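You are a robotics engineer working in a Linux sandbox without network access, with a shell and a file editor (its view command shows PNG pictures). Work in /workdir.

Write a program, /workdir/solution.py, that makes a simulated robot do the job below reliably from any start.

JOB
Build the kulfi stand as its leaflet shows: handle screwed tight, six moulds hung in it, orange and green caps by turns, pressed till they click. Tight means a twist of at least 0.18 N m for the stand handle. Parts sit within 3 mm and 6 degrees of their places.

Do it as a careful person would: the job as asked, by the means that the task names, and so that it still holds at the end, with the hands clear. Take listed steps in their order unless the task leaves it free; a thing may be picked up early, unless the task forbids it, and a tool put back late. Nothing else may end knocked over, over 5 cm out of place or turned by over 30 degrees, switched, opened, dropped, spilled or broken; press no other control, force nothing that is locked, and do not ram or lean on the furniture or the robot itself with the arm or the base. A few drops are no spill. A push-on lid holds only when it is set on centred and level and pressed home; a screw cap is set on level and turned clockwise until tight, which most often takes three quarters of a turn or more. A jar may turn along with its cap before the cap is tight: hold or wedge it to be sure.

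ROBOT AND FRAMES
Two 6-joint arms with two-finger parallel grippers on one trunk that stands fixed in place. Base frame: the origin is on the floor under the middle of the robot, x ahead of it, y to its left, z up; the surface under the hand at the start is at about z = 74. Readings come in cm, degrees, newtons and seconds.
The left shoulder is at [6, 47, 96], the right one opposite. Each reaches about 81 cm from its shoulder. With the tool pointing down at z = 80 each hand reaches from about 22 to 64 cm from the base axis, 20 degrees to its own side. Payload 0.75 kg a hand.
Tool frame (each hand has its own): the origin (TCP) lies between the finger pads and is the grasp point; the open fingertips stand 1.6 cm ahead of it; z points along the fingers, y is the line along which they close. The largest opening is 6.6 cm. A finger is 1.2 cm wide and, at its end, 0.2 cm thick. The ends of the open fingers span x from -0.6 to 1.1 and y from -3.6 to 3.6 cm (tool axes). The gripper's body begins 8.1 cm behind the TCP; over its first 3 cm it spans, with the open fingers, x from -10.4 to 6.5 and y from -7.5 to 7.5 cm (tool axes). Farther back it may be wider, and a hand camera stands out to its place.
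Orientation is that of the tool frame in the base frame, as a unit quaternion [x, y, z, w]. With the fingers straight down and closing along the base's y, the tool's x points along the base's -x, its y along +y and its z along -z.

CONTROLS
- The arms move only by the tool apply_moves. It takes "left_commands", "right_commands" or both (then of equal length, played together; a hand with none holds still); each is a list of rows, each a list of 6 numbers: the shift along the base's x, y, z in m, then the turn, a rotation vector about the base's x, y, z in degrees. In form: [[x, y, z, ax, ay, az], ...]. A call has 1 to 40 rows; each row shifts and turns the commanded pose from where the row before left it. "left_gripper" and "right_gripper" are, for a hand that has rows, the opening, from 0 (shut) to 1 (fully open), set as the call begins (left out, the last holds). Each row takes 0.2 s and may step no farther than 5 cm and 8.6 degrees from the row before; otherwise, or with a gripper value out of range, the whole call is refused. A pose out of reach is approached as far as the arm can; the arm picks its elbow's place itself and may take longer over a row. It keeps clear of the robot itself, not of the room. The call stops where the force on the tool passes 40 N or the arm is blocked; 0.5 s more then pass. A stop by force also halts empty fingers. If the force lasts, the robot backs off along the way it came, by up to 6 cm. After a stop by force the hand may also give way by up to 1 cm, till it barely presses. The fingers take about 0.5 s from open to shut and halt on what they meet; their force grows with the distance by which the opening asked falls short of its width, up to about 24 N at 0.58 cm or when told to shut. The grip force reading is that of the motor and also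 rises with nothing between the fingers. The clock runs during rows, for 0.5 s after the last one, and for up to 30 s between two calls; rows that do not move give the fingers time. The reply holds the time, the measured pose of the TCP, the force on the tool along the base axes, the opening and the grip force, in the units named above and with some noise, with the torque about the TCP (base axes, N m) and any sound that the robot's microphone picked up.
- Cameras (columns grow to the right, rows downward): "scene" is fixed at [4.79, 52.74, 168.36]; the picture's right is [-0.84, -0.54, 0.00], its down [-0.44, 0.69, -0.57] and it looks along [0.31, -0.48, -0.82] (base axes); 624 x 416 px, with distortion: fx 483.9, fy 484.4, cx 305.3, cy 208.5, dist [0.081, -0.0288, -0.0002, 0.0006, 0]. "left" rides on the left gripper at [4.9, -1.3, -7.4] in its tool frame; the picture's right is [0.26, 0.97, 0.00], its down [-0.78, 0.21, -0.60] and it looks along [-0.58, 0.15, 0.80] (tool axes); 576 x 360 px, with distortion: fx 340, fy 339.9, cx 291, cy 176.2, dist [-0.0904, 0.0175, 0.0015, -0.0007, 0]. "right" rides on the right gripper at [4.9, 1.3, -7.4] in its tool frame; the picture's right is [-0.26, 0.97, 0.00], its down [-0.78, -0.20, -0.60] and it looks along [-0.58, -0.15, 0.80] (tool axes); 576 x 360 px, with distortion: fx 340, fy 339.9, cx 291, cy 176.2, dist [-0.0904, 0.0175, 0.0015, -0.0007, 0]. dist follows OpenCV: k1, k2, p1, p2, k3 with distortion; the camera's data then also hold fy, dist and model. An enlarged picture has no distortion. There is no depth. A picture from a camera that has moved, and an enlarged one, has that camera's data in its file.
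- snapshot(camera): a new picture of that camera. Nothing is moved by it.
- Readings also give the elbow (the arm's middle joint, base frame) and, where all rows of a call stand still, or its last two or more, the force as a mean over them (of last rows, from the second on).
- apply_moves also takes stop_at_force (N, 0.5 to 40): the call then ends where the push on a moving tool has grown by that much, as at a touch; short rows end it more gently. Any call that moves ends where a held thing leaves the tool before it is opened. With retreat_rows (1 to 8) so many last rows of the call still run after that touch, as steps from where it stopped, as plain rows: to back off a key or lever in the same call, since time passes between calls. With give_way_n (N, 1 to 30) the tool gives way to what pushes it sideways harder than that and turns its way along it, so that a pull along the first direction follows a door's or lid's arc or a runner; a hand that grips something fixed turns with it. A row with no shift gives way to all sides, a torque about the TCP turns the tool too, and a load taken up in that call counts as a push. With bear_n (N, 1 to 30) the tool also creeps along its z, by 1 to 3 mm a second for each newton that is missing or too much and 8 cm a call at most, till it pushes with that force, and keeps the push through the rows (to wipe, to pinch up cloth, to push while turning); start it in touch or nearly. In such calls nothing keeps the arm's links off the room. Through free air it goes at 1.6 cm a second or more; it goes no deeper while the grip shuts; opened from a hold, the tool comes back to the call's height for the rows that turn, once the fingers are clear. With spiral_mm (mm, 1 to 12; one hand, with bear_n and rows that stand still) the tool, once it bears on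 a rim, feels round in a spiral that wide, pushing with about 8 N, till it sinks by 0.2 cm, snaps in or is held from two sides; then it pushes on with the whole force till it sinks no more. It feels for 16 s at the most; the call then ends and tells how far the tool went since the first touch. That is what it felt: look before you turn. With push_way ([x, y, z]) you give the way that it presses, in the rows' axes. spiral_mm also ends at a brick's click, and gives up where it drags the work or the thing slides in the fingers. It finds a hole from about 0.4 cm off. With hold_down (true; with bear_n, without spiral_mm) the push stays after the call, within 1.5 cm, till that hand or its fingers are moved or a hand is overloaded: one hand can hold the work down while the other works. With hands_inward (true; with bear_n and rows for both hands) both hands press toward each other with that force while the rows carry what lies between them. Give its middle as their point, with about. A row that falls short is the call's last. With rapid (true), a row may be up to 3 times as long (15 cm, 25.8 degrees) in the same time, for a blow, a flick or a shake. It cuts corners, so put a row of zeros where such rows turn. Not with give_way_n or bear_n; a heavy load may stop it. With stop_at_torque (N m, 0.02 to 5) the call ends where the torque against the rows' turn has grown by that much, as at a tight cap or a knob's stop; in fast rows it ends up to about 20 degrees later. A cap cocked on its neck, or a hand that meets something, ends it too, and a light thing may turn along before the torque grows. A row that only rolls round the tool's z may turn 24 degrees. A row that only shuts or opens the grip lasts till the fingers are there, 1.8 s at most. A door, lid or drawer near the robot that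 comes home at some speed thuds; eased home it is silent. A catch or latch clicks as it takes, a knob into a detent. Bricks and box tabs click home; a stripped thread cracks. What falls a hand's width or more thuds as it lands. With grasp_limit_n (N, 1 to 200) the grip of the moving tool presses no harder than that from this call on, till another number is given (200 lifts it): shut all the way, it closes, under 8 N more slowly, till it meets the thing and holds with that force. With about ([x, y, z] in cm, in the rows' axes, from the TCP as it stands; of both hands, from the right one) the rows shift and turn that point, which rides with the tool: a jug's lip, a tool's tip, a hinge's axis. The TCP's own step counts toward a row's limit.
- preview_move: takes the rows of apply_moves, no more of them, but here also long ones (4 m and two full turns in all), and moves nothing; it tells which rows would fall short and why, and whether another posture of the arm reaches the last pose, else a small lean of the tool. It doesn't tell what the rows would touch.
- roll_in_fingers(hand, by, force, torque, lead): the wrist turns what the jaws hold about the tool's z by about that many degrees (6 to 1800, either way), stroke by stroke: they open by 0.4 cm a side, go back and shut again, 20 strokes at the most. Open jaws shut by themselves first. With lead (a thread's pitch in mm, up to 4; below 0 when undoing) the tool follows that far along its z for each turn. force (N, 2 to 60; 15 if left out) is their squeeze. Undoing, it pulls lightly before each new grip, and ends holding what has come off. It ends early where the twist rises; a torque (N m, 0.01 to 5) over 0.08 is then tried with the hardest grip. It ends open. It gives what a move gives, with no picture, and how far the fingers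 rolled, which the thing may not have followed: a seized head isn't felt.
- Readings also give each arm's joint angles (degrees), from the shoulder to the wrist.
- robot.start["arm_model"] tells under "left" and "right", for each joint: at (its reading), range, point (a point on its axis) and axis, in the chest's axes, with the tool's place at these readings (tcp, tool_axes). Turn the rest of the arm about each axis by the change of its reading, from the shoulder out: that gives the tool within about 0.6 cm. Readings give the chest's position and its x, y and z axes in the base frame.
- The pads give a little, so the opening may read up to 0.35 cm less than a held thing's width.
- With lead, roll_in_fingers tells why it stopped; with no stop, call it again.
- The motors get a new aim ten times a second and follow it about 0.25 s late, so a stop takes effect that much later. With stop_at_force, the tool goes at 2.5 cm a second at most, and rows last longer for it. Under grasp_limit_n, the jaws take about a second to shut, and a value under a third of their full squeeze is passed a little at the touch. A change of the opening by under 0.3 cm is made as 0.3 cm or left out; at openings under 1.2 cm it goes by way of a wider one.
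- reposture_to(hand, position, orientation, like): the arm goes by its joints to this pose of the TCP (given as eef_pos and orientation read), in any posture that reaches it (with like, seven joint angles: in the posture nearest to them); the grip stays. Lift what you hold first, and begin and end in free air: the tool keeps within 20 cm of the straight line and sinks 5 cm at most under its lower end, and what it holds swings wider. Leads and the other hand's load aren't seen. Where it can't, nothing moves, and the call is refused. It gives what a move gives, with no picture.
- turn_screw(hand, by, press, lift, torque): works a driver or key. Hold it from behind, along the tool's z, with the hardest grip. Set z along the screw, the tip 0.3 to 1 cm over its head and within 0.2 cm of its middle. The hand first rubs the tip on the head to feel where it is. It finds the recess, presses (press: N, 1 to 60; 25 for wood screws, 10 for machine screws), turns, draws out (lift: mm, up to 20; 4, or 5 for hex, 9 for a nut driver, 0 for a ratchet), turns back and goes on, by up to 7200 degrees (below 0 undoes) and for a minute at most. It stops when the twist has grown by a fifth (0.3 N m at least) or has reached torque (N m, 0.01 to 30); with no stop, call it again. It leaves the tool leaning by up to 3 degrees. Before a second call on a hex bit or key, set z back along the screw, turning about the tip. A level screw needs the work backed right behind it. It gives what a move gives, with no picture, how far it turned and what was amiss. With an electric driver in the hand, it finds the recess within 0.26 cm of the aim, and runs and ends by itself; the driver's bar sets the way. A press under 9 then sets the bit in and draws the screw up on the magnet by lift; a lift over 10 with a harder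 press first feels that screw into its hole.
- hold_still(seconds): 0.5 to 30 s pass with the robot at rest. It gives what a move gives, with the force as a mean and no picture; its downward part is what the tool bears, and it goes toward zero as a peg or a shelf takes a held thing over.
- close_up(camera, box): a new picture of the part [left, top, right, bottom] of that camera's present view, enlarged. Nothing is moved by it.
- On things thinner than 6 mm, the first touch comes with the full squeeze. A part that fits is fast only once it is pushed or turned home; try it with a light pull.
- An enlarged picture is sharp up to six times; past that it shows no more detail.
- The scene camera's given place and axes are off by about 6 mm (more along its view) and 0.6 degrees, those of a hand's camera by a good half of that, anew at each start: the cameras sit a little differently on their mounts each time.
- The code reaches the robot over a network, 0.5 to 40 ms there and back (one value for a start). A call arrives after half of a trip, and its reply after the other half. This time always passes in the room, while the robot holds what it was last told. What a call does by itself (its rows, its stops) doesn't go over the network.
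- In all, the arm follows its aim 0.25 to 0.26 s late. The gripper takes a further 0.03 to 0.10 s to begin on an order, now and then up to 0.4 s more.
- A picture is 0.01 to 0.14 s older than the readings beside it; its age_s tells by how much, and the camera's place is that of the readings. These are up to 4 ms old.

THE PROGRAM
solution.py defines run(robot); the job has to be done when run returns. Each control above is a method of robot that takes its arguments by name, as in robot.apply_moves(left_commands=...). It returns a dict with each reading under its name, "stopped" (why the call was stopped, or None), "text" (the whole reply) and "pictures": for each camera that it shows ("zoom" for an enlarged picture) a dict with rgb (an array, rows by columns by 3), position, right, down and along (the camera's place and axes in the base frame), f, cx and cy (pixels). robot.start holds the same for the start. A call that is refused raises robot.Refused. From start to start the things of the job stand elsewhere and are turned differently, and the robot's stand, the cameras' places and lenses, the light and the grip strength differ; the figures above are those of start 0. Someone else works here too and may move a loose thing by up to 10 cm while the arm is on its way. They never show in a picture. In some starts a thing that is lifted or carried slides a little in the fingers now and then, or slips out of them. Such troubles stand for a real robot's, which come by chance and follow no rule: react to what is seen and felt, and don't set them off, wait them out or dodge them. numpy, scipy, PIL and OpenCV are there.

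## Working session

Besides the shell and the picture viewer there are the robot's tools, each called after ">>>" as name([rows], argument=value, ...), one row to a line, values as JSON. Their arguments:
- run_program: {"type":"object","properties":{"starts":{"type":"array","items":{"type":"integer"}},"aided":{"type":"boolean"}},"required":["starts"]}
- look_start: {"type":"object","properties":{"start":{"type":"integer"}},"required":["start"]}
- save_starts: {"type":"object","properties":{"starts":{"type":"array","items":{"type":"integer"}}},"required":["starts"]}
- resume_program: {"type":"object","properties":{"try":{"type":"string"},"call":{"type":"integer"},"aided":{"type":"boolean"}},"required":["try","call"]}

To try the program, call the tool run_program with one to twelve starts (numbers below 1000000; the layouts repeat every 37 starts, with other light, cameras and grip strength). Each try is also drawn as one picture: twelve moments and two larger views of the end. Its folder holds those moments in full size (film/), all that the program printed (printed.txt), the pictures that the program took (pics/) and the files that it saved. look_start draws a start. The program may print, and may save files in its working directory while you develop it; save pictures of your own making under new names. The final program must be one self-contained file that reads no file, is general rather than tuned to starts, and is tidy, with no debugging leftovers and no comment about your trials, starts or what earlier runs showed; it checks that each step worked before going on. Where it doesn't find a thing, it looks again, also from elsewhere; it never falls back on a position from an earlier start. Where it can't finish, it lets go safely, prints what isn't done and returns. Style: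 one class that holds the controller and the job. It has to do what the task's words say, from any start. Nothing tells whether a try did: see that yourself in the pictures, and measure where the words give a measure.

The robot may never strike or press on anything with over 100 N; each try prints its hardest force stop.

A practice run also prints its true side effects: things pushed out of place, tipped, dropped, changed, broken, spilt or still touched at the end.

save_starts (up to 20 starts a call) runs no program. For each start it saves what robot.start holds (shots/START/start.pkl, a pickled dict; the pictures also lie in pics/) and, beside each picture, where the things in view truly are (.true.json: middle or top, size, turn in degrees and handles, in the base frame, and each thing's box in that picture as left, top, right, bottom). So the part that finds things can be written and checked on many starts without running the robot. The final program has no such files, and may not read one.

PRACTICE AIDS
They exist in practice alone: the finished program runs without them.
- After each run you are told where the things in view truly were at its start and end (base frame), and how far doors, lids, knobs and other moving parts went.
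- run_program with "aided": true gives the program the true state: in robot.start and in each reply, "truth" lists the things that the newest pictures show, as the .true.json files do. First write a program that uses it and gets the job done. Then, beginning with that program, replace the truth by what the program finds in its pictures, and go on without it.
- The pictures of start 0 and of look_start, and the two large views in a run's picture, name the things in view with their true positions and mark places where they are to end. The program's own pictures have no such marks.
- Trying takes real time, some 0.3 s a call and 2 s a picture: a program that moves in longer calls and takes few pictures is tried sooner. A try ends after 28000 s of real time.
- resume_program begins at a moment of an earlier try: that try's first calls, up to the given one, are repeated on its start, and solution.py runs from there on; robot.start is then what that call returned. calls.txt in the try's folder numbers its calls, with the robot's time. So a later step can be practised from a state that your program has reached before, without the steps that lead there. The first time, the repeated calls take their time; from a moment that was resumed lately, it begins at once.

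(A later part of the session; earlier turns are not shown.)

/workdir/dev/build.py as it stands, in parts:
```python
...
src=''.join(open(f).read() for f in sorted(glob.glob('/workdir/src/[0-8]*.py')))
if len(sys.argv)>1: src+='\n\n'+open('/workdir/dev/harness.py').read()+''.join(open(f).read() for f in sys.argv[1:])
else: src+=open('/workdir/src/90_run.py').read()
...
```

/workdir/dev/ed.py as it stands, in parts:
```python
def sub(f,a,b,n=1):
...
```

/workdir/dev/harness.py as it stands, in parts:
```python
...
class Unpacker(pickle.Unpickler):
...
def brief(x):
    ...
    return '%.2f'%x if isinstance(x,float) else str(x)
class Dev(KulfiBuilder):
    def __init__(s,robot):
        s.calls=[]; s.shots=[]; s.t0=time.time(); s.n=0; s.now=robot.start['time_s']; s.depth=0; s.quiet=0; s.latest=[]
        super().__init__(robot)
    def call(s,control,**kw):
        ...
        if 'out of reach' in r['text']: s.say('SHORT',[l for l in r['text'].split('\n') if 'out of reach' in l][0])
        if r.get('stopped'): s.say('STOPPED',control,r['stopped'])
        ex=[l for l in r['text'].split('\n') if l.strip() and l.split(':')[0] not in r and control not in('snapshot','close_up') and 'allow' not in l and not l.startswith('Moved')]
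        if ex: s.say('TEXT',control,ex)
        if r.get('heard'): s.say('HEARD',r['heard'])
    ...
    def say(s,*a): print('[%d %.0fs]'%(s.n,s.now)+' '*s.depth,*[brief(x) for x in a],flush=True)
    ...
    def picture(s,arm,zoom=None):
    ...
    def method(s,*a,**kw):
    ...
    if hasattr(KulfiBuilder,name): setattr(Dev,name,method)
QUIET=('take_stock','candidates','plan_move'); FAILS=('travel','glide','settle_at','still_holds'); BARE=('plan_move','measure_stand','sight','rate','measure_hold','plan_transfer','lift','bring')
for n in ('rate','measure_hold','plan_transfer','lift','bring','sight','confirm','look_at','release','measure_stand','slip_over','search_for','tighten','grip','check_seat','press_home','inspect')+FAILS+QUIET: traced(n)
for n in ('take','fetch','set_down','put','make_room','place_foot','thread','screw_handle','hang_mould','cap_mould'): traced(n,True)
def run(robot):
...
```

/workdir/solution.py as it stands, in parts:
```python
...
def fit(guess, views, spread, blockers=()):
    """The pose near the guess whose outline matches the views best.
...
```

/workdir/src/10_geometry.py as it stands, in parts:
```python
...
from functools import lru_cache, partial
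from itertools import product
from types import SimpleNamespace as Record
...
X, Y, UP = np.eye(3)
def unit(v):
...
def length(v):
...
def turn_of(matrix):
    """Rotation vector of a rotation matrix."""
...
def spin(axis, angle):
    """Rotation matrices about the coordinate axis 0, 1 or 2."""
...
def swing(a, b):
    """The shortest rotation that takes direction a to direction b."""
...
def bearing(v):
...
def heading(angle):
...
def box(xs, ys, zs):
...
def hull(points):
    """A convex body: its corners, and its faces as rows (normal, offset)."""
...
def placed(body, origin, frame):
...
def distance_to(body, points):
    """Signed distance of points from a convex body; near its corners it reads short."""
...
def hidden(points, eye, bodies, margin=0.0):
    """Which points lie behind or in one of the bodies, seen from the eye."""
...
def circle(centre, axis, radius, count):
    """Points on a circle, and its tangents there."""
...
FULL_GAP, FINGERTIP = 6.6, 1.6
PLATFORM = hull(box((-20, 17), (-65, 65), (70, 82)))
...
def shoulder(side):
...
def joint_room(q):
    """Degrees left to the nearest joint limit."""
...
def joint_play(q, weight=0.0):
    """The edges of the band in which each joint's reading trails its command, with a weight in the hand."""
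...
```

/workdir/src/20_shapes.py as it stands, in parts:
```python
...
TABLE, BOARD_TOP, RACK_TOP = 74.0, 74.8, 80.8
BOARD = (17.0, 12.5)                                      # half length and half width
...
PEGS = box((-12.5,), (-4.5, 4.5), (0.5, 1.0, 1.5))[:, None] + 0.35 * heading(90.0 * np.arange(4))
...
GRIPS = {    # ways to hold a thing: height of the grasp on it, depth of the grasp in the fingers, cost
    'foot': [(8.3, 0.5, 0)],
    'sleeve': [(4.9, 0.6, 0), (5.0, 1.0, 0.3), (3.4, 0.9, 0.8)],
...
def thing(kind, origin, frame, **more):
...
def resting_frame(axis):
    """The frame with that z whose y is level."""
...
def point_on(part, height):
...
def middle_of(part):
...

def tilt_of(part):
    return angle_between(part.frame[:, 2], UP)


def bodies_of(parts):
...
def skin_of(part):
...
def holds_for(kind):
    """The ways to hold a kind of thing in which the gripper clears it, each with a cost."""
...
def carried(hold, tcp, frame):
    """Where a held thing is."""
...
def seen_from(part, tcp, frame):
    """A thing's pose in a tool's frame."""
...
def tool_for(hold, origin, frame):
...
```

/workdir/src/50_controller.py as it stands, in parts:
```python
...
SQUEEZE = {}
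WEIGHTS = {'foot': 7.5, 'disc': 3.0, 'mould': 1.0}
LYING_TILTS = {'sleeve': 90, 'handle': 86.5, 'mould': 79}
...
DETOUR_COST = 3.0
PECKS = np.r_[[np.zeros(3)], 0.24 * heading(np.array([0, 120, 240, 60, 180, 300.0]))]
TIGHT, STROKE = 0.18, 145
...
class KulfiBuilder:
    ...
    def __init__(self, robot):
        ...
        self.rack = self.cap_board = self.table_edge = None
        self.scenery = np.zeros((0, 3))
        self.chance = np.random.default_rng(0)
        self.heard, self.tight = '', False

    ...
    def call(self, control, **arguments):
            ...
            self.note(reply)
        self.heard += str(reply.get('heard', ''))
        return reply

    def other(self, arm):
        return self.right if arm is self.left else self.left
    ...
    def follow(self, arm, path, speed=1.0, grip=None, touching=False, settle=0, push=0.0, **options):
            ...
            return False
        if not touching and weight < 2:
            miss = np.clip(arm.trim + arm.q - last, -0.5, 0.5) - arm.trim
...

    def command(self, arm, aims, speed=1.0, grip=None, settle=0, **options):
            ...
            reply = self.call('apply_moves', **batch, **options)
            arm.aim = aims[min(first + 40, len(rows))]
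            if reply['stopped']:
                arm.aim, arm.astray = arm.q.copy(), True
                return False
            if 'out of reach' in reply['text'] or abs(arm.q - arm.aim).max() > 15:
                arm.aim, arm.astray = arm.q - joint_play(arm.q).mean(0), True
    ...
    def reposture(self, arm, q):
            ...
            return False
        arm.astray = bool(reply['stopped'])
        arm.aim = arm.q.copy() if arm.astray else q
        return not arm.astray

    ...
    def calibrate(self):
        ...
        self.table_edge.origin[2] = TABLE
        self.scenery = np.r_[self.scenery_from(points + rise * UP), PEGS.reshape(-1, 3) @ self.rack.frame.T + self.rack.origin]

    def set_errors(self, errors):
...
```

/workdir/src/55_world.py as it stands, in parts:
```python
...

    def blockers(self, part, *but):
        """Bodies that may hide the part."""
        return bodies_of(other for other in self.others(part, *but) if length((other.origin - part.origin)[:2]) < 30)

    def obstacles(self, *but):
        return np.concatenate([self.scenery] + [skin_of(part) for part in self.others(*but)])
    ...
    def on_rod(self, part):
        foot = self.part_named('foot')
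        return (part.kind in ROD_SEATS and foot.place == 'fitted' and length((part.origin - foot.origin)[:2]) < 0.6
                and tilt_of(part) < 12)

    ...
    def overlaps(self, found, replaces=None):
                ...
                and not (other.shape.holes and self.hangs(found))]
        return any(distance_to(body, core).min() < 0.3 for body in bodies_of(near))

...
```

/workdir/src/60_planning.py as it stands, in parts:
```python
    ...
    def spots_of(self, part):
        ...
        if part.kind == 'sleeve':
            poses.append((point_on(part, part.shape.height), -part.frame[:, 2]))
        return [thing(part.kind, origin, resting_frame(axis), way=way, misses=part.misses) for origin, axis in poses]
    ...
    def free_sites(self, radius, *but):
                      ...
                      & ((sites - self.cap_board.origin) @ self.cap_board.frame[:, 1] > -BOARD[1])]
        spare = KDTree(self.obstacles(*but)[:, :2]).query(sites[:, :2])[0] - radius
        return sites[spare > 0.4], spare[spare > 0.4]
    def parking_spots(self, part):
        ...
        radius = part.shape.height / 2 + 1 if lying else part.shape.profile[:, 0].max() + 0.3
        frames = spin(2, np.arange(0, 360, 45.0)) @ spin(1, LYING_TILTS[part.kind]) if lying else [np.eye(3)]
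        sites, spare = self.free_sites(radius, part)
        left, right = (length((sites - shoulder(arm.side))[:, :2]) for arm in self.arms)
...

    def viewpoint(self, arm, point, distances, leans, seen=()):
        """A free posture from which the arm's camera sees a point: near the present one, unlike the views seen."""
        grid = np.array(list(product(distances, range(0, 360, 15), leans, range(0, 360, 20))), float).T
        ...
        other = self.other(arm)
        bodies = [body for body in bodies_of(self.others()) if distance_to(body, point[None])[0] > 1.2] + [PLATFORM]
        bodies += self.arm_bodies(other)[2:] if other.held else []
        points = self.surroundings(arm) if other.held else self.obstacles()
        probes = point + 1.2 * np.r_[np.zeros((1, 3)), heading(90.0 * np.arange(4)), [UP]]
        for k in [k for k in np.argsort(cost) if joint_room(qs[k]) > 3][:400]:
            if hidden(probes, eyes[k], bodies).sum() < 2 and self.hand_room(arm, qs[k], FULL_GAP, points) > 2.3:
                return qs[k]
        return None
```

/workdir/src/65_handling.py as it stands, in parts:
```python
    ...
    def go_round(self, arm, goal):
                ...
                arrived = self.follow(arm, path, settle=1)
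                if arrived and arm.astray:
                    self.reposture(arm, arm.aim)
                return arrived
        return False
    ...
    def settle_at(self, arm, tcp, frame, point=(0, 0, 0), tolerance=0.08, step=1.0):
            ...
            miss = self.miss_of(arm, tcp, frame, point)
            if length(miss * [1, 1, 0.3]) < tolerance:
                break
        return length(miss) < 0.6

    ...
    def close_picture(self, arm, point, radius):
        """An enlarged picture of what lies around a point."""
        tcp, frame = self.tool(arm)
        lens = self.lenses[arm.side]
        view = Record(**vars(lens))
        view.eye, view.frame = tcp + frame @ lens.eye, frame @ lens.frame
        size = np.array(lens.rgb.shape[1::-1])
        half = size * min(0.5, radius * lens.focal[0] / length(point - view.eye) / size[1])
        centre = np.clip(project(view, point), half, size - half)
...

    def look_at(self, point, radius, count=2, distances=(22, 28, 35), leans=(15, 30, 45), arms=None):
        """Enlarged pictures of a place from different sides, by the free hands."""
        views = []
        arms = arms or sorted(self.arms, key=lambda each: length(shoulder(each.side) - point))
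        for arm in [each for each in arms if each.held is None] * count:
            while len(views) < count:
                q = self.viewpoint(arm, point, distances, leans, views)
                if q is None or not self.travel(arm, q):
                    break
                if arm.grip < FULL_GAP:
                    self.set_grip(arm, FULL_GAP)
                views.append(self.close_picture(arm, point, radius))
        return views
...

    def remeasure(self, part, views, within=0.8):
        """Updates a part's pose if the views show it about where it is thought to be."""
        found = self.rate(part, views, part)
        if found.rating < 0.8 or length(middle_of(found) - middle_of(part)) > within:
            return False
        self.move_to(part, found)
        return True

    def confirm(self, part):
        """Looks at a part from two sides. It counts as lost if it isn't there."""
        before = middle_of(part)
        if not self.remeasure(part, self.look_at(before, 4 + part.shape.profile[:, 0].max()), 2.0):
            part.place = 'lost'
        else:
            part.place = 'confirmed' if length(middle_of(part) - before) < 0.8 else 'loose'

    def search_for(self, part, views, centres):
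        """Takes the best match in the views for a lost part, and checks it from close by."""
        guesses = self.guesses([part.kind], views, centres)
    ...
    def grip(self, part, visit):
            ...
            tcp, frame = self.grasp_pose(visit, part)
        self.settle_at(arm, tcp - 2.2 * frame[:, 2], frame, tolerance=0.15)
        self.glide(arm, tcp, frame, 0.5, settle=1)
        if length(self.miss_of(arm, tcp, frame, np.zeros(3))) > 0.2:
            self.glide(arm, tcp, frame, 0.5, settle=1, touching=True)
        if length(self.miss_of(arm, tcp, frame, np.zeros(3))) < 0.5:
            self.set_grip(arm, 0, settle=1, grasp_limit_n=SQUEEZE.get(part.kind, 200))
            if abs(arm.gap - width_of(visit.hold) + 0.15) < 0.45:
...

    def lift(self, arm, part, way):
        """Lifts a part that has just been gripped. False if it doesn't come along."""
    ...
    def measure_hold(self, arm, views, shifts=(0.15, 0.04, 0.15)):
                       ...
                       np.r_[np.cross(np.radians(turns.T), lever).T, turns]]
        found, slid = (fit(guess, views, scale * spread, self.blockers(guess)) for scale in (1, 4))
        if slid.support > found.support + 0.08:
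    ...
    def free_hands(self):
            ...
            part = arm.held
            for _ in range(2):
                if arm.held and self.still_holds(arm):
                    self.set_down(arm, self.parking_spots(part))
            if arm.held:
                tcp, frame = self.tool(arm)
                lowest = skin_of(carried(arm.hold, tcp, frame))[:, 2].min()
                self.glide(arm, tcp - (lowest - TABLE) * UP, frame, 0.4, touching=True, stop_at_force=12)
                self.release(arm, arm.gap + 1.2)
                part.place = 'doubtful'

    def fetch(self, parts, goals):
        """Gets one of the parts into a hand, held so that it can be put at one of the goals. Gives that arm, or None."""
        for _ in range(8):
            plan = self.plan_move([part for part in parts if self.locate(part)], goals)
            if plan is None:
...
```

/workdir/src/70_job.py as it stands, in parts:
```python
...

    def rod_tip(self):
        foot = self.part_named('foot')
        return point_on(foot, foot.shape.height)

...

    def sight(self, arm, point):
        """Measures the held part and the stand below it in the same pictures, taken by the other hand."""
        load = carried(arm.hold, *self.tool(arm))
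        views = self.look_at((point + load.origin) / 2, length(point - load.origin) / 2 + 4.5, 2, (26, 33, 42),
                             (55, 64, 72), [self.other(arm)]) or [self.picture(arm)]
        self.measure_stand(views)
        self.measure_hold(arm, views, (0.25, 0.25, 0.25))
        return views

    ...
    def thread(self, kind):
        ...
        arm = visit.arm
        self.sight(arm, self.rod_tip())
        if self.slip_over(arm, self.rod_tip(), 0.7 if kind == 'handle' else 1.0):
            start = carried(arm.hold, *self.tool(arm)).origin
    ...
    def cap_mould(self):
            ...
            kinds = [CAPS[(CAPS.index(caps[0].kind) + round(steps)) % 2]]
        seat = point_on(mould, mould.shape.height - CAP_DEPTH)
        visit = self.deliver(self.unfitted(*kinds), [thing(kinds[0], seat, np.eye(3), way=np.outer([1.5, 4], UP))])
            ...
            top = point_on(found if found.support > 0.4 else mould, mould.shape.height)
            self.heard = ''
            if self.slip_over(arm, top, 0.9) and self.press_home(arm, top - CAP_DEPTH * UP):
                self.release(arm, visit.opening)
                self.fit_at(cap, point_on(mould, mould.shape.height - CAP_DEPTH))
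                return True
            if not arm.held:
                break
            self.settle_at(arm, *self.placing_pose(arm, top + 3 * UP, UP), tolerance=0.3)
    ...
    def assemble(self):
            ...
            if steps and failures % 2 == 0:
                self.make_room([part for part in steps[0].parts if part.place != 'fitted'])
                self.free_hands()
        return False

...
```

```bash
cd /workdir && python3 - <<'E'
import json,glob,numpy as np
out=[]
for n in range(37):
    T={}
    for f in glob.glob(f'shots/{n}/**/*.true.json',recursive=True):
        d=json.load(open(f)); d=d if isinstance(d,list) else d.get('things',d)
        for t in d:
            if 'foot' in t['name']: T=t
    out.append('%d:%s'%(n,T.get('centre')))
print(' '.join(out))
E
python3 - <<'E'
import sys; sys.path.insert(0,'/workdir/dev')
from ed import *
C='src/50_controller.py'; W='src/55_world.py'; P='src/60_planning.py'; H='src/65_handling.py'; J='src/70_job.py'
sub(C,"""        self.heard += str(reply.get('heard', ''))
""","""        self.heard += str(reply.get('heard', ''))
        for arm in self.arms if reply['stopped'] else ():    # a stop resets the commands of both arms
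            arm.aim, arm.astray = arm.q.copy(), True
""")
sub(C,"""            arm.aim = aims[min(first + 40, len(rows))]
            if reply['stopped']:
                arm.aim, arm.astray = arm.q.copy(), True
                return False
""","""            if reply['stopped']:
                return False
            arm.aim = aims[min(first + 40, len(rows))]
""")
sub(C,"""        arm.astray = bool(reply['stopped'])
        arm.aim = arm.q.copy() if arm.astray else q
        return not arm.astray""","""        if not reply['stopped']:
            arm.aim, arm.astray = q, False
        return not reply['stopped']""")
sub(C,"        if not touching and weight < 2:","        if not touching and weight < 2 and not arm.astray:")
sub(C,"WEIGHTS = {'foot': 7.5, 'disc': 3.0, 'mould': 1.0}","WEIGHTS = {'foot': 3.0, 'disc': 3.0, 'mould': 1.0}    # newtons that the hand bears; the foot is only slid")
sub(C,"PECKS = np.r_[[np.zeros(3)], 0.24 * heading(np.array([0, 120, 240, 60, 180, 300.0]))]","PECKS = np.r_[np.zeros((2, 3)), 0.22 * heading(np.array([0, 120, 240.0]))]")
sub(C,"        self.scenery = np.zeros((0, 3))\n","        self.scenery, self.leaflet, self.keep_free = np.zeros((0, 3)), [], np.zeros((0, 3))\n")
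sub(C,"""        self.scenery = np.r_[self.scenery_from(points + rise * UP), PEGS.reshape(-1, 3) @ self.rack.frame.T + self.rack.origin]
""","""        self.find_scenery(points + rise * UP)
""")
method(C,'scenery_from','''    def find_scenery(self, points):
        """Notes the board's pegs, the things beside it and the leaflet, from the triangulated features."""
        points = points[((points > [15, -200, TABLE + 1.2]) & (points < [110, 200, 112])).all(1)]
        points = points[(length(points[:, None] - points) < 4).sum(1) >= 4]
        beside = points[((points - self.rack.origin) @ self.rack.frame[:, 1] > BOARD[1] + 3) & (points[:, 2] < 82)]
        self.scenery = np.r_[beside, PEGS.reshape(-1, 3) @ self.rack.frame.T + self.rack.origin]
        behind = points[points[:, 0] > min(self.rack.origin[0], self.cap_board.origin[0]) + BOARD[0]]
        if len(behind) < 20:
            return
        corners = behind[np.random.default_rng(0).integers(len(behind), size=(3, 400))]
        normals = unit(np.cross(corners[1] - corners[0], corners[2] - corners[0]))
        on = (abs(behind @ normals.T - (corners[0] * normals).sum(1)) < 0.5) & (abs(normals[:, 0]) > 0.5)
        sheet = behind[on[:, on.sum(0).argmax()]]
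        centre = sheet.mean(0)
        normal = np.linalg.svd(sheet - centre, full_matrices=False)[2][2]
        frame = resting_frame(normal * np.sign(normal[0]))
        low, high = ((sheet - centre) @ frame).min(0), ((sheet - centre) @ frame).max(0)
        high[0] = (TABLE - centre[2]) / frame[2, 0]
        grid = box(np.arange(high[0], low[0] - 4, -1.2), np.arange(low[1] - 3, high[1] + 4, 1.2), (0,))
        self.scenery = np.r_[self.scenery, grid @ frame.T + centre]
        self.leaflet = [placed(hull(box((low[0], high[0]), (low[1], high[1]), (0, 8))), centre, frame)]
''')
method(W,'blockers','''    def blockers(self, part, *but):
        """Bodies that may hide the part."""
        return self.leaflet + bodies_of(other for other in self.others(part, *but)
                                        if length((other.origin - part.origin)[:2]) < 30)
''')
sub(W,"for body in bodies_of(near))","for body in bodies_of(near) + self.leaflet)")
sub(W,"""        foot = self.part_named('foot')
        return (part.kind in ROD_SEATS and foot.place == 'fitted' and length((part.origin - foot.origin)[:2]) < 0.6
                and tilt_of(part) < 12)""","""        return (part.kind in ROD_SEATS and tilt_of(part) < 12
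                and any(length((part.origin - foot.origin)[:2]) < 0.6 for foot in self.fitted('foot')))""")
sub(P,"spare = KDTree(self.obstacles(*but)[:, :2])","spare = KDTree(np.r_[self.obstacles(*but), self.keep_free][:, :2])")
sub(P,"""        frames = spin(2, np.arange(0, 360, 45.0)) @ spin(1, LYING_TILTS[part.kind]) if lying else [np.eye(3)]
""","""        frames = [] if part.kind == 'mould' else [np.eye(3)]
        frames += list(spin(2, np.arange(0, 360, 45.0)) @ spin(1, LYING_TILTS[part.kind])) if lying else []
""")
sub(P,"""    def viewpoint(self, arm, point, distances, leans, seen=()):
        \"\"\"A free posture from which the arm's camera sees a point: near the present one, unlike the views seen.\"\"\"""","""    def viewpoints(self, arm, point, distances, leans, seen):
        \"\"\"Free postures from which the arm's camera sees a point: near the present one, unlike the views seen.\"\"\"""")
sub(P,"""        bodies = [body for body in bodies_of(self.others()) if distance_to(body, point[None])[0] > 1.2] + [PLATFORM]
        bodies += self.arm_bodies(other)[2:] if other.held else []
""","""        bodies = bodies_of(part for part in self.others() if length(skin_of(part) - point).min() > 2.3)
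        bodies += [PLATFORM, *self.leaflet, *(self.arm_bodies(other)[2:] if other.held else [])]
""")
sub(P,"""        for k in [k for k in np.argsort(cost) if joint_room(qs[k]) > 3][:400]:
            if hidden(probes, eyes[k], bodies).sum() < 2 and self.hand_room(arm, qs[k], FULL_GAP, points) > 2.3:
                return qs[k]
        return None""","""        given = []
        for covered, k in product((1, 4, 6), [k for k in np.argsort(cost) if joint_room(qs[k]) > 3][:400]):
            if (all(length(qs[k] - q) > 30 for q in given) and hidden(probes, eyes[k], bodies).sum() <= covered
                    and self.hand_room(arm, qs[k], FULL_GAP, points) > 2.3):
                given.append(qs[k])
                yield qs[k]""")
sub('src/10_geometry.py',"from itertools import product","from itertools import islice, product")
method(H,'look_at','''    def look_at(self, point, radius, count=2, distances=(22, 28, 35), leans=(15, 30, 45), arms=None):
        """Enlarged pictures of a place from different sides, by the free hands."""
        views = []
        arms = arms or sorted(self.arms, key=lambda each: length(shoulder(each.side) - point))
        for arm in [each for each in arms if each.held is None]:
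            while len(views) < count and any(self.travel(arm, q) for q in islice(
                    self.viewpoints(arm, point, distances, leans, views), 3)):
                if arm.grip < FULL_GAP:
                    self.set_grip(arm, FULL_GAP)
                views.append(self.close_picture(arm, point, radius))
        return views
''')
sub(H,"""                if arrived and arm.astray:
                    self.reposture(arm, arm.aim)
""","""                low, high = joint_play(arm.q, WEIGHTS.get(arm.held.kind, 0) if arm.held else 0)
                if arrived and (arm.astray or (abs(arm.q - arm.aim - (low + high) / 2) > (high - low) / 2 + 0.8).any()):
                    self.reposture(arm, arm.aim)
""")
sub(H,"""            if length(miss * [1, 1, 0.3]) < tolerance:
                break
""","""            if length(miss * [1, 1, 0.3]) < tolerance or (length(miss) > 0.6 and -unit(miss) @ arm.force < -12):
                break
""")
sub(H,"-unit(miss) @ arm.force < -12","unit(miss) @ arm.force > 12")
method(H,'remeasure','''    def remeasure(self, part, views, within=0.8):
        """Updates a part's pose if the views show it about where it is thought to be. Gives how sure that is, or 0."""
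        found = self.rate(part, views, part)
        if found.rating < 0.8 or length(middle_of(found) - middle_of(part)) > within:
            return 0.0
        self.move_to(part, found)
        return found.rating
''')
method(H,'confirm','''    def confirm(self, part):
        """Looks at a part from two sides. It counts as lost if it isn't there."""
        before = middle_of(part)
        views = self.look_at(before, 4 + part.shape.profile[:, 0].max())
        rating = self.remeasure(part, views, 2.0)
        if rating:
            part.place = 'confirmed' if rating > 1 and length(middle_of(part) - before) < 0.8 else 'loose'
        elif views:
            part.place = 'lost'
''')
sub(H,"""        self.settle_at(arm, tcp - 2.2 * frame[:, 2], frame, tolerance=0.15)
        self.glide(arm, tcp, frame, 0.5, settle=1)
        if length(self.miss_of(arm, tcp, frame, np.zeros(3))) > 0.2:
            self.glide(arm, tcp, frame, 0.5, settle=1, touching=True)
        if length(self.miss_of(arm, tcp, frame, np.zeros(3))) < 0.5:
""","""        free = (self.settle_at(arm, tcp - 2.2 * frame[:, 2], frame, tolerance=0.15)
                and self.glide(arm, tcp, frame, 0.5, settle=1, stop_at_force=22))
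        if free and length(self.miss_of(arm, tcp, frame, np.zeros(3))) > 0.2:
            self.glide(arm, tcp, frame, 0.5, settle=1, touching=True)
        if free and length(self.miss_of(arm, tcp, frame, np.zeros(3))) < 0.5:
""")
sub(H,"""        tcp, frame = self.tool(arm)
        hold = seen_from(part, tcp, frame)
        axis = hold.frame[:, 2]
        arm.hold = thing(part.kind, hold.origin * [1, 0, 1], swing(axis, unit(axis * [1, 0, 1])) @ hold.frame)
        arm.held, part.place = part, 'hand'
        corners""","""        tcp, frame = self.tool(arm)
        self.note_hold(arm, part)
        corners""")
sub(H,"""    def lift(self, arm, part, way):""","""    def note_hold(self, arm, part):
        \"\"\"Notes that a hand holds a part; shutting has brought it to the middle between the fingers.\"\"\"
        hold = seen_from(part, *self.tool(arm))
        axis = hold.frame[:, 2]
        arm.hold = thing(part.kind, hold.origin * [1, 0, 1], swing(axis, unit(axis * [1, 0, 1])) @ hold.frame)
        arm.held, part.place = part, 'hand'

    def lift(self, arm, part, way):""")
method(H,'make_room','''    def put_aside(self, part, area):
        """Moves a loose part to a spot away from an area, given by points."""
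        self.keep_free = area
        goals = self.parking_spots(part)
        visit = self.deliver([part], goals)
        self.keep_free = area[:0]
        return bool(visit) and self.put(visit.arm, visit.spot, visit.opening)

    def make_room(self, parts):
        """Moves a loose neighbour of parts that can't be taken away from them."""
        pairs = [(KDTree(skin_of(part)).query(skin_of(other))[0].min(), part, other) for part in parts
                 for other in self.others(part)[1:] if part.place != 'lost' and other.place != 'fitted']
        for distance, part, other in sorted(pairs, key=lambda pair: pair[0])[:3]:
            area = middle_of(part) + box(range(-9, 10, 3), range(-9, 10, 3), (0,))
            if distance < 10 and other.kind != 'foot' and self.put_aside(other, area):
                break
            self.free_hands()
''')
sub('src/20_shapes.py',"'foot': [(8.3, 0.5, 0)],","'foot': [(6.5, 0.5, 0), (8.5, 0.5, 0.3)],")
method(J,'measure_stand','''    def shift_stand(self, pivot, shift, angle):
        rotation = spin(2, angle)
        for part in self.fitted(*PARTS):
            part.origin, part.frame = pivot + shift + rotation @ (part.origin - pivot), rotation @ part.frame

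    def measure_stand(self, views, shift=0.25):
        """Moves all that is fitted to where the views show the stand. False if they don't show it.

        How it is turned shows by the disc's holes, and by the moulds once these fill most of them.
        """
        key, height = (self.part_named('disc'), 1.0) if self.fitted('disc') else (self.part_named('foot'), 9.0)
        loads = bodies_of(carried(arm.hold, *self.tool(arm)) for arm in self.arms if arm.held)
        moulds = self.fitted('mould') if len(self.fitted('mould')) > 2 else []
        spread = np.diag([shift, shift, 0.2, 0.3, 0.3, 0.01 if moulds else 9 * shift])
        found = fit(key, views, spread, self.blockers(key) + loads)
        if found.support < 0.45:
            return False
        pivot = point_on(found, height)
        self.shift_stand(point_on(key, height), pivot - point_on(key, height), turn_of(found.frame @ key.frame.T)[2])
        angles = []
        for mould in moulds:
            onward = np.cross(UP, mould.origin - pivot)
            spread = np.c_[np.r_[shift * unit(onward), 0, 0, 0], 0.05 * np.eye(6)]
            found = fit(mould, views, spread, self.blockers(mould) + loads)
            if found.support > 0.4 and found.doubt < 0.08:
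                angles.append(np.degrees((found.origin - mould.origin) @ onward / (onward @ onward)))
        self.shift_stand(pivot, 0, np.median(angles or 0))
        return True
''')
method(J,'sight','''    def sight(self, arm, point):
        """Measures the held part and the stand below it in the same pictures, taken by the other hand."""
        load = carried(arm.hold, *self.tool(arm))
        views = self.look_at((point + load.origin) / 2, length(point - load.origin) / 2 + 4.5, 2, (26, 33, 42),
                             (55, 64, 72), [self.other(arm)]) or [self.picture(arm)]
        self.measure_stand(views)
        self.measure_hold(arm, views, (0.25, 0.25, 0.25))
''')
method(J,'slip_over','''    def slip_over(self, arm, base, depth):
        """Lowers the held part over the top of the rod or of a mould, taking aim anew till that enters it."""
        hover = carried(arm.hold, *self.tool(arm)).origin
        for shift in PECKS:
            self.sight(arm, top_of(base))
            tip = top_of(base) + shift
            self.settle_at(arm, *self.placing_pose(arm, tip + 0.5 * UP, UP), arm.hold.origin, 0.06, 0.7)
            above = self.lower(arm, tip - (depth + 0.2) * UP, UP, 0.3)
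            if not self.still_holds(arm):
                break
            if above < depth / 2 + 0.2:
                return True
            self.glide(arm, *self.placing_pose(arm, hover, UP), settle=1)
        return False
''')
method(J,'rod_tip','''    def rod_tip(self):
        return top_of(self.part_named('foot'))
''')
sub('src/20_shapes.py',"def tilt_of(part):","def top_of(part):\n    return point_on(part, part.shape.height)\n\n\ndef tilt_of(part):")
sub(P,"point_on(part, part.shape.height), -part.frame[:, 2]","top_of(part), -part.frame[:, 2]")
method(J,'place_foot','''    def choose_site(self, foot):
        """The straight way on the table to the best site for the foot, and the loose parts that lie in that way."""
        loose, radius = self.others(foot)[1:], foot.shape.profile[0, 0]
        sites, _ = self.free_sites(radius + 0.3, foot, *loose)
        ways = np.linspace(foot.origin * [1, 1, 0] + TABLE * UP, sites, 30)
        gaps = np.array([KDTree(skin_of(part)[:, :2]).query(ways[..., :2])[0] for part in loose]) - radius
        in_way = (gaps.min(1) < np.minimum(gaps[:, 0] - 0.1, 0.7)) | (gaps[:, -1] < 1.5)
        rims = ways[:, :, None] + (radius - 0.3) * heading(np.arange(0, 360, 15.0))
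        near, far = np.sort([length((sites - shoulder(arm.side))[:, :2]) for arm in self.arms], 0)
        cost = (0.1 * far + 1.5 * np.maximum(near - 54, 0) + (self.ground(rims) > TABLE).any(2).sum(0) * 5
                + np.where(in_way, 1.5, 0.1 * np.maximum(4.5 - gaps[:, -1], 0) ** 2).sum(0))
        return ways[:, cost.argmin()], [part for part, blocks in zip(loose, in_way[:, cost.argmin()]) if blocks]

    def plan_slide(self, foot, way):
        """The cheapest grasp on the rod with which an arm follows a way, and that arm's turn along it; or None."""
        points, options = self.obstacles(foot), []
        spot = thing('foot', foot.origin, np.eye(3), way=UP[None], misses=foot.misses)
        for arm, (hold, cost) in product(self.arms, holds_for('foot')):
            sights = bearing(way - shoulder(arm.side))
            for visit in self.visits(arm, hold, [spot]):
                visit.turns = spin(2, sights - sights[0])
                qs = self.joints_for(arm, *tool_for(hold, way, visit.turns @ visit.frame @ hold.frame))
                visit.cost, visit.laden = visit.cost + cost + np.maximum(2 - joint_room(qs).min() / 7, 0) ** 2, qs[::3]
                if joint_room(qs).min() > 1 and abs(np.diff(qs, axis=0)).max() < 15:
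                    options.append(visit)
        return self.best_visit(sorted(options, key=lambda each: each.cost), points)

    def place_foot(self):
        """Slides the foot, which is too heavy to lift at arm's length, to where both hands reach it well."""
        foot = self.part_named('foot')
        for _ in range(6):
            if not self.locate(foot):
                return False
            way, in_way = self.choose_site(foot)
            if in_way:
                area = np.concatenate([circle(place, UP, 9, 24)[0] for place in way[::3]] + [way])
                if not self.put_aside(in_way[0], area):
                    return False
            elif length(way[-1] - way[0]) < 2 and foot.place == 'confirmed':
                self.fit_at(foot, foot.origin)
                return True
            else:
                visit = length(way[-1] - way[0]) >= 2 and self.plan_slide(foot, way)
                if visit and self.grip(foot, visit):
                    self.note_hold(visit.arm, foot)
                    tcp, frame = self.tool(visit.arm)
                    places = way + visit.turns @ (tcp - foot.origin * [1, 1, 0] - TABLE * UP) + 0.1 * UP
                    self.follow(visit.arm, self.joints_for(visit.arm, places, visit.turns @ frame), settle=1,
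                                touching=True)
                    self.release(visit.arm, visit.opening)
                foot.misses += 1
                self.confirm(foot)
        return False
''')
sub(J,"""        self.sight(arm, self.rod_tip())
        if self.slip_over(arm, self.rod_tip(), 0.7""","""        if self.slip_over(arm, self.part_named('foot'), 0.7""")
sub(J,"""        for _ in range(2):
            views = self.sight(arm, point_on(mould, mould.shape.height))
            found = fit(mould, views, np.diag([0.15, 0.15, 0.15, 1, 1, 0.01]), self.blockers(mould))
            top = point_on(found if found.support > 0.4 else mould, mould.shape.height)
            self.heard = ''
            if self.slip_over(arm, top, 0.9) and self.press_home(arm, top - CAP_DEPTH * UP):
                self.release(arm, visit.opening)
                self.fit_at(cap, point_on(mould, mould.shape.height - CAP_DEPTH))
                return True
            if not arm.held:
                break
            self.settle_at(arm, *self.placing_pose(arm, top + 3 * UP, UP), tolerance=0.3)
        return False
""","""        self.heard = ''
        if not self.slip_over(arm, mould, 0.9) or not self.press_home(arm, top_of(mould) - CAP_DEPTH * UP):
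            return False
        self.release(arm, visit.opening)
        self.fit_at(cap, top_of(mould) - CAP_DEPTH * UP)
        return True
""")
sub(J,"seat = point_on(mould, mould.shape.height - CAP_DEPTH)","seat = top_of(mould) - CAP_DEPTH * UP")
sub(J,"""                self.make_room([part for part in steps[0].parts if part.place != 'fitted'])
                self.free_hands()
""","""                self.make_room([part for part in steps[0].parts if part.place != 'fitted'])
""")
sub('dev/harness.py',"'make_room','place_foot'","'make_room','put_aside','place_foot'")
sub('dev/harness.py',"'check_seat','press_home'","'check_seat','plan_slide','choose_site','press_home'")
sub('dev/harness.py',"'plan_transfer','lift','bring')\nfor","'plan_transfer','lift','bring','choose_site','plan_slide','candidates','search_for','look_at','confirm')\nfor")
sub('dev/harness.py',"        if r.get('stopped'): s.say('STOPPED',control,r['stopped'])","        if r.get('stopped'): s.say('STOPPED',control,r['stopped'])\n        if control=='reposture_to' and s.n>10: s.say('resync',kw['hand'])\n        if s.n>s.limit: raise RuntimeError('too many calls')")
sub('dev/harness.py',"class Dev(KulfiBuilder):\n","class Dev(KulfiBuilder):\n    limit=1700\n")
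E
python3 dev/build.py && python3 dev/lint.py && python3 dev/build.py dev/full.py
cat > dev/t19.py <<'E'
import sys,glob,pickle,time; sys.path.insert(0,'/workdir')
import solution as S; from solution import *
for f in sys.argv[1:]:
    d=Dev.__new__(Dev); vars(d).update(Unpacker(open(f,'rb')).load()); d.leaflet=[]; d.keep_free=np.zeros((0,3)); d.quiet=1
    foot=d.part_named('foot'); t=time.time(); way,inw=d.choose_site(foot); v=d.plan_slide(foot,way); print(way[0],way[-1],brief(inw),brief(v),time.time()-t)
E
python3 dev/t19.py runs/023_start0/ck_137_stand.pkl runs/023_start27/ck_98_stand.pkl
```

```text
0:[49.8, -4.5, 79.1] 1:[34.2, -8.6, 79.1] 2:[54.9, 2.1, 79.1] 3:[56.6, 2.8, 79.1] 4:[52.2, -2.6, 79.1] 5:[51.8, -2.2, 79.1] 6:[53.9, -7.5, 79.1] 7:[48.4, 9.0, 79.1] 8:[43.3, -1.2, 79.1] 9:[48.3, 3.7, 79.1] 10:[60.1, -3.9, 79.1] 11:[51.1, -0.6, 79.1] 12:[57.1, -7.6, 79.1] 13:[49.4, 0.0, 79.1] 14:[49.3, 7.8, 79.1] 15:[63.8, 5.8, 79.1] 16:[45.0, -7.2, 79.1] 17:[53.0, -3.8, 79.1] 18:[49.2, -7.6, 79.1] 19:[60.9, -10.5, 79.1] 20:[44.2, -4.3, 79.1] 21:[50.5, -0.3, 79.1] 22:[51.0, -0.5, 79.1] 23:[48.4, -7.6, 79.1] 24:[55.3, -2.5, 79.1] 25:[46.3, -6.8, 79.1] 26:[43.8, 1.4, 79.1] 27:[58.2, 9.8, 79.1] 28:[38.7, 5.2, 79.1] 29:[56.9, 3.9, 79.1] 30:[42.7, -11.3, 79.1] 31:[54.2, 3.3, 79.1] 32:[48.7, 7.1, 79.1] 33:[47.4, 3.9, 79.1] 34:[57.3, 3.8, 79.1] 35:[55.2, -14.1, 79.1] 36:[39.5, 2.0, 79.1]
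undefined set()
undefined self set()
unused {'__init__', 'FINGERTIP'}
long [692, 995, 1213, 1283, 1592, 1684, 1870, 1966] lines 2038
[50.42 -4.28 74.  ] [33.63  0.7  74.  ] [] visit(right lean-20 tilt20 az-135 c0.51 o2.4) 0.2927095890045166
[58.26  9.53 74.  ] [38.11  7.48 74.  ] [] visit(left lean-20 tilt20 az150 c0.68 o2.4) 0.18191742897033691
```

>>> run_program(starts=[1,0,27,6], aided=true)

```text
start 1: the program ran to its end; ended at 1000 s after 694 calls; force stops 0; side effects: none; picture: runs/024_start1/film.png
truly, at the start (base frame, cm): kulfi stand foot middle [34.2, -8.6, 79.1], turned 2.0 degrees; black sleeve middle [55.6, 7.4, 76.9], turned -61.0 degrees; holed disc middle [50.5, -35.1, 75.8], turned -88.0 degrees; kulfi mould middle [41.4, 32.8, 79.1], turned 159.0 degrees; kulfi mould middle [45.0, 25.0, 79.5], turned 90.0 degrees; kulfi mould middle [53.0, 25.0, 79.5], turned 90.0 degrees; kulfi mould middle [28.3, 22.6, 79.1], turned 53.0 degrees; kulfi mould middle [45.0, 17.0, 79.5], turned 90.0 degrees; kulfi mould middle [53.0, 17.0, 79.5], turned 90.0 degrees; stand handle middle [24.0, 17.6, 75.7], turned 129.0 degrees; orange cap middle [24.5, -25.7, 75.3], turned -92.0 degrees; green cap middle [26.6, -46.3, 75.5], turned 120.0 degrees; orange cap middle [25.3, -35.6, 75.4], turned 98.0 degrees; green cap middle [31.2, -21.7, 75.3], turned 5.0 degrees; orange cap middle [37.0, -35.4, 75.6], turned 92.0 degrees; green cap middle [37.2, -43.2, 75.6], turned 92.0 degrees
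truly, at the end (base frame, cm): kulfi stand foot middle [28.5, -6.9, 79.1], turned 12.0 degrees; black sleeve middle [28.4, -0.8, 77.5], turned -101.0 degrees; holed disc middle [50.5, -35.1, 75.8], turned -88.0 degrees; kulfi mould middle [41.4, 32.8, 79.1], turned 159.0 degrees; kulfi mould middle [53.0, 25.0, 79.5], turned 90.0 degrees; kulfi mould middle [28.3, 22.6, 79.1], turned 53.0 degrees; kulfi mould middle [45.0, 17.0, 79.5], turned 90.0 degrees; kulfi mould middle [53.0, 17.0, 79.5], turned 90.0 degrees; stand handle middle [44.5, 0.2, 75.3], turned 176.0 degrees; orange cap middle [24.5, -25.7, 75.3], turned -92.0 degrees; green cap middle [26.6, -46.3, 75.5], turned 120.0 degrees; orange cap middle [25.3, -35.6, 75.4], turned 98.0 degrees; green cap middle [31.2, -21.7, 75.3], turned 5.0 degrees; orange cap middle [37.0, -35.4, 75.6], turned 92.0 degrees; green cap middle [37.2, -43.2, 75.6], turned 92.0 degrees; red tiffin tin middle [27.9, 50.2, 76.3], turned -90.0 degrees

start 0: the program ran to its end; ended at 1610 s after 1156 calls; force stops 0; side effects: none; picture: runs/024_start0/film.png
truly, at the start (base frame, cm): kulfi stand foot middle [49.8, -4.5, 79.1], turned -173.0 degrees; black sleeve middle [33.0, 33.8, 77.7], turned -40.0 degrees; holed disc middle [55.4, -29.9, 75.8], turned -90.0 degrees; kulfi mould middle [41.2, 29.0, 79.5], turned 92.0 degrees; kulfi mould middle [48.2, 41.4, 75.7], turned 170.0 degrees; kulfi mould middle [62.8, 34.2, 78.3], turned -121.0 degrees; kulfi mould middle [41.5, 21.0, 79.5], turned 92.0 degrees; kulfi mould middle [49.5, 21.3, 79.5], turned 92.0 degrees; kulfi mould middle [66.2, 22.9, 75.7], turned 38.0 degrees; stand handle middle [34.9, 18.9, 76.1], turned -88.0 degrees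; orange cap middle [34.8, -22.0, 75.6], turned 90.0 degrees; green cap middle [34.7, -37.6, 75.6], turned 90.0 degrees; orange cap middle [34.7, -29.8, 75.6], turned 90.0 degrees; green cap middle [42.0, -22.1, 75.6], turned 90.0 degrees; orange cap middle [41.9, -29.9, 75.6], turned 90.0 degrees; green cap middle [41.9, -37.7, 75.6], turned 90.0 degrees
truly, at the end (base frame, cm): kulfi stand foot middle [33.5, -2.1, 79.1], turned 170.0 degrees; black sleeve middle [33.5, -2.1, 78.1], turned -80.0 degrees; holed disc middle [55.4, -29.9, 75.8], turned -90.0 degrees; kulfi mould middle [41.3, 29.0, 79.5], turned 92.0 degrees; kulfi mould middle [48.2, 41.4, 75.7], turned 170.0 degrees; kulfi mould middle [62.8, 34.2, 78.3], turned -121.0 degrees; kulfi mould middle [41.5, 21.0, 79.5], turned 92.0 degrees; kulfi mould middle [49.5, 21.3, 79.5], turned 92.0 degrees; kulfi mould middle [45.4, 6.3, 75.8], turned -10.0 degrees; stand handle middle [34.9, 18.9, 76.1], turned -88.0 degrees; orange cap middle [34.8, -22.0, 75.6], turned 90.0 degrees; green cap middle [34.7, -37.6, 75.6], turned 90.0 degrees; orange cap middle [34.7, -29.8, 75.6], turned 90.0 degrees; green cap middle [42.0, -22.1, 75.6], turned 90.0 degrees; orange cap middle [41.9, -29.9, 75.6], turned 90.0 degrees; green cap middle [41.9, -37.7, 75.6], turned 90.0 degrees

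start 27: the program ran to its end; ended at 544 s after 406 calls; force stops 0; side effects: none; picture: runs/024_start27/film.png
truly, at the start (base frame, cm): kulfi stand foot middle [58.2, 9.8, 79.1], turned 35.0 degrees; black sleeve middle [68.9, 49.8, 76.9], turned 80.0 degrees; holed disc middle [58.0, -20.0, 75.8], turned -90.0 degrees; kulfi mould middle [45.8, 39.7, 79.5], turned 90.0 degrees; kulfi mould middle [53.8, 39.7, 79.5], turned 90.0 degrees; kulfi mould middle [70.1, 40.9, 76.0], turned -98.0 degrees; kulfi mould middle [50.1, 24.8, 79.1], turned -166.0 degrees; kulfi mould middle [53.8, 31.7, 79.5], turned 90.0 degrees; kulfi mould middle [62.3, 25.4, 79.1], turned 135.0 degrees; stand handle middle [40.0, 22.0, 75.7], turned -33.0 degrees; orange cap middle [37.1, -6.8, 75.4], turned 114.0 degrees; green cap middle [34.6, -30.3, 75.6], turned 114.0 degrees; orange cap middle [32.0, -16.0, 75.3], turned 57.0 degrees; green cap middle [50.6, -6.7, 75.4], turned 85.0 degrees; orange cap middle [44.5, -20.0, 75.6], turned 90.0 degrees; green cap middle [44.5, -27.8, 75.6], turned 90.0 degrees
truly, at the end (base frame, cm): kulfi stand foot middle [38.8, 7.8, 79.1], turned 64.0 degrees; black sleeve middle [38.8, 7.9, 78.1], turned 15.0 degrees; holed disc middle [58.0, -20.0, 75.8], turned -90.0 degrees; kulfi mould middle [45.8, 39.7, 79.5], turned 90.0 degrees; kulfi mould middle [53.8, 39.7, 79.5], turned 90.0 degrees; kulfi mould middle [70.1, 40.9, 76.0], turned -98.0 degrees; kulfi mould middle [50.1, 24.8, 79.1], turned -166.0 degrees; kulfi mould middle [53.8, 31.7, 79.5], turned 90.0 degrees; kulfi mould middle [62.3, 25.4, 79.1], turned 135.0 degrees; stand handle middle [37.6, 18.6, 75.3], turned -104.0 degrees; orange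 cap middle [37.1, -6.8, 75.4], turned 114.0 degrees; green cap middle [34.6, -30.3, 75.6], turned 114.0 degrees; orange cap middle [32.0, -16.0, 75.3], turned 57.0 degrees; green cap middle [50.6, -6.7, 75.4], turned 85.0 degrees; orange cap middle [44.5, -20.0, 75.6], turned 90.0 degrees; green cap middle [44.5, -27.8, 75.6], turned 90.0 degrees

start 6: the program ran to its end; ended at 1663 s after 1201 calls; force stops 0; side effects: none; picture: runs/024_start6/film.png
truly, at the start (base frame, cm): kulfi stand foot middle [53.9, -7.5, 79.1], turned -174.0 degrees; black sleeve middle [46.1, 38.3, 77.7], turned 111.0 degrees; holed disc middle [53.0, -30.0, 75.8], turned -90.0 degrees; kulfi mould middle [42.0, 30.0, 79.5], turned 90.0 degrees; kulfi mould middle [50.0, 30.0, 79.5], turned 90.0 degrees; kulfi mould middle [58.0, 30.0, 79.5], turned 90.0 degrees; kulfi mould middle [37.3, 12.1, 78.3], turned 165.0 degrees; kulfi mould middle [53.9, 9.8, 76.0], turned 2.0 degrees; kulfi mould middle [58.0, 22.0, 79.5], turned 90.0 degrees; stand handle middle [31.9, 24.1, 76.1], turned -161.0 degrees; orange cap middle [29.6, -17.8, 75.4], turned 169.0 degrees; green cap middle [32.4, -42.3, 75.6], turned -105.0 degrees; orange cap middle [28.0, -30.7, 75.5], turned 19.0 degrees; green cap middle [39.4, -19.1, 75.6], turned 136.0 degrees; orange cap middle [39.5, -30.0, 75.6], turned 90.0 degrees; green cap middle [39.5, -37.8, 75.6], turned 90.0 degrees
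truly, at the end (base frame, cm): kulfi stand foot middle [33.9, -1.5, 79.1], turned 173.0 degrees; black sleeve middle [33.9, -1.5, 78.1], turned 64.0 degrees; holed disc middle [53.0, -30.0, 75.8], turned -90.0 degrees; kulfi mould middle [42.0, 30.0, 79.5], turned 90.0 degrees; kulfi mould middle [50.0, 30.0, 79.5], turned 90.0 degrees; kulfi mould middle [58.0, 30.0, 79.5], turned 90.0 degrees; kulfi mould middle [37.3, 12.1, 78.3], turned 165.0 degrees; kulfi mould middle [53.9, 9.8, 76.0], turned 2.0 degrees; kulfi mould middle [58.0, 22.0, 79.5], turned 90.0 degrees; stand handle middle [31.9, 24.1, 76.1], turned -161.0 degrees; orange cap middle [29.6, -17.8, 75.4], turned 169.0 degrees; green cap middle [32.4, -42.3, 75.6], turned -105.0 degrees; orange cap middle [28.0, -30.7, 75.5], turned 19.0 degrees; green cap middle [39.4, -19.1, 75.6], turned 136.0 degrees; orange cap middle [39.5, -30.0, 75.6], turned 90.0 degrees; green cap middle [39.5, -37.8, 75.6], turned 90.0 degrees
```

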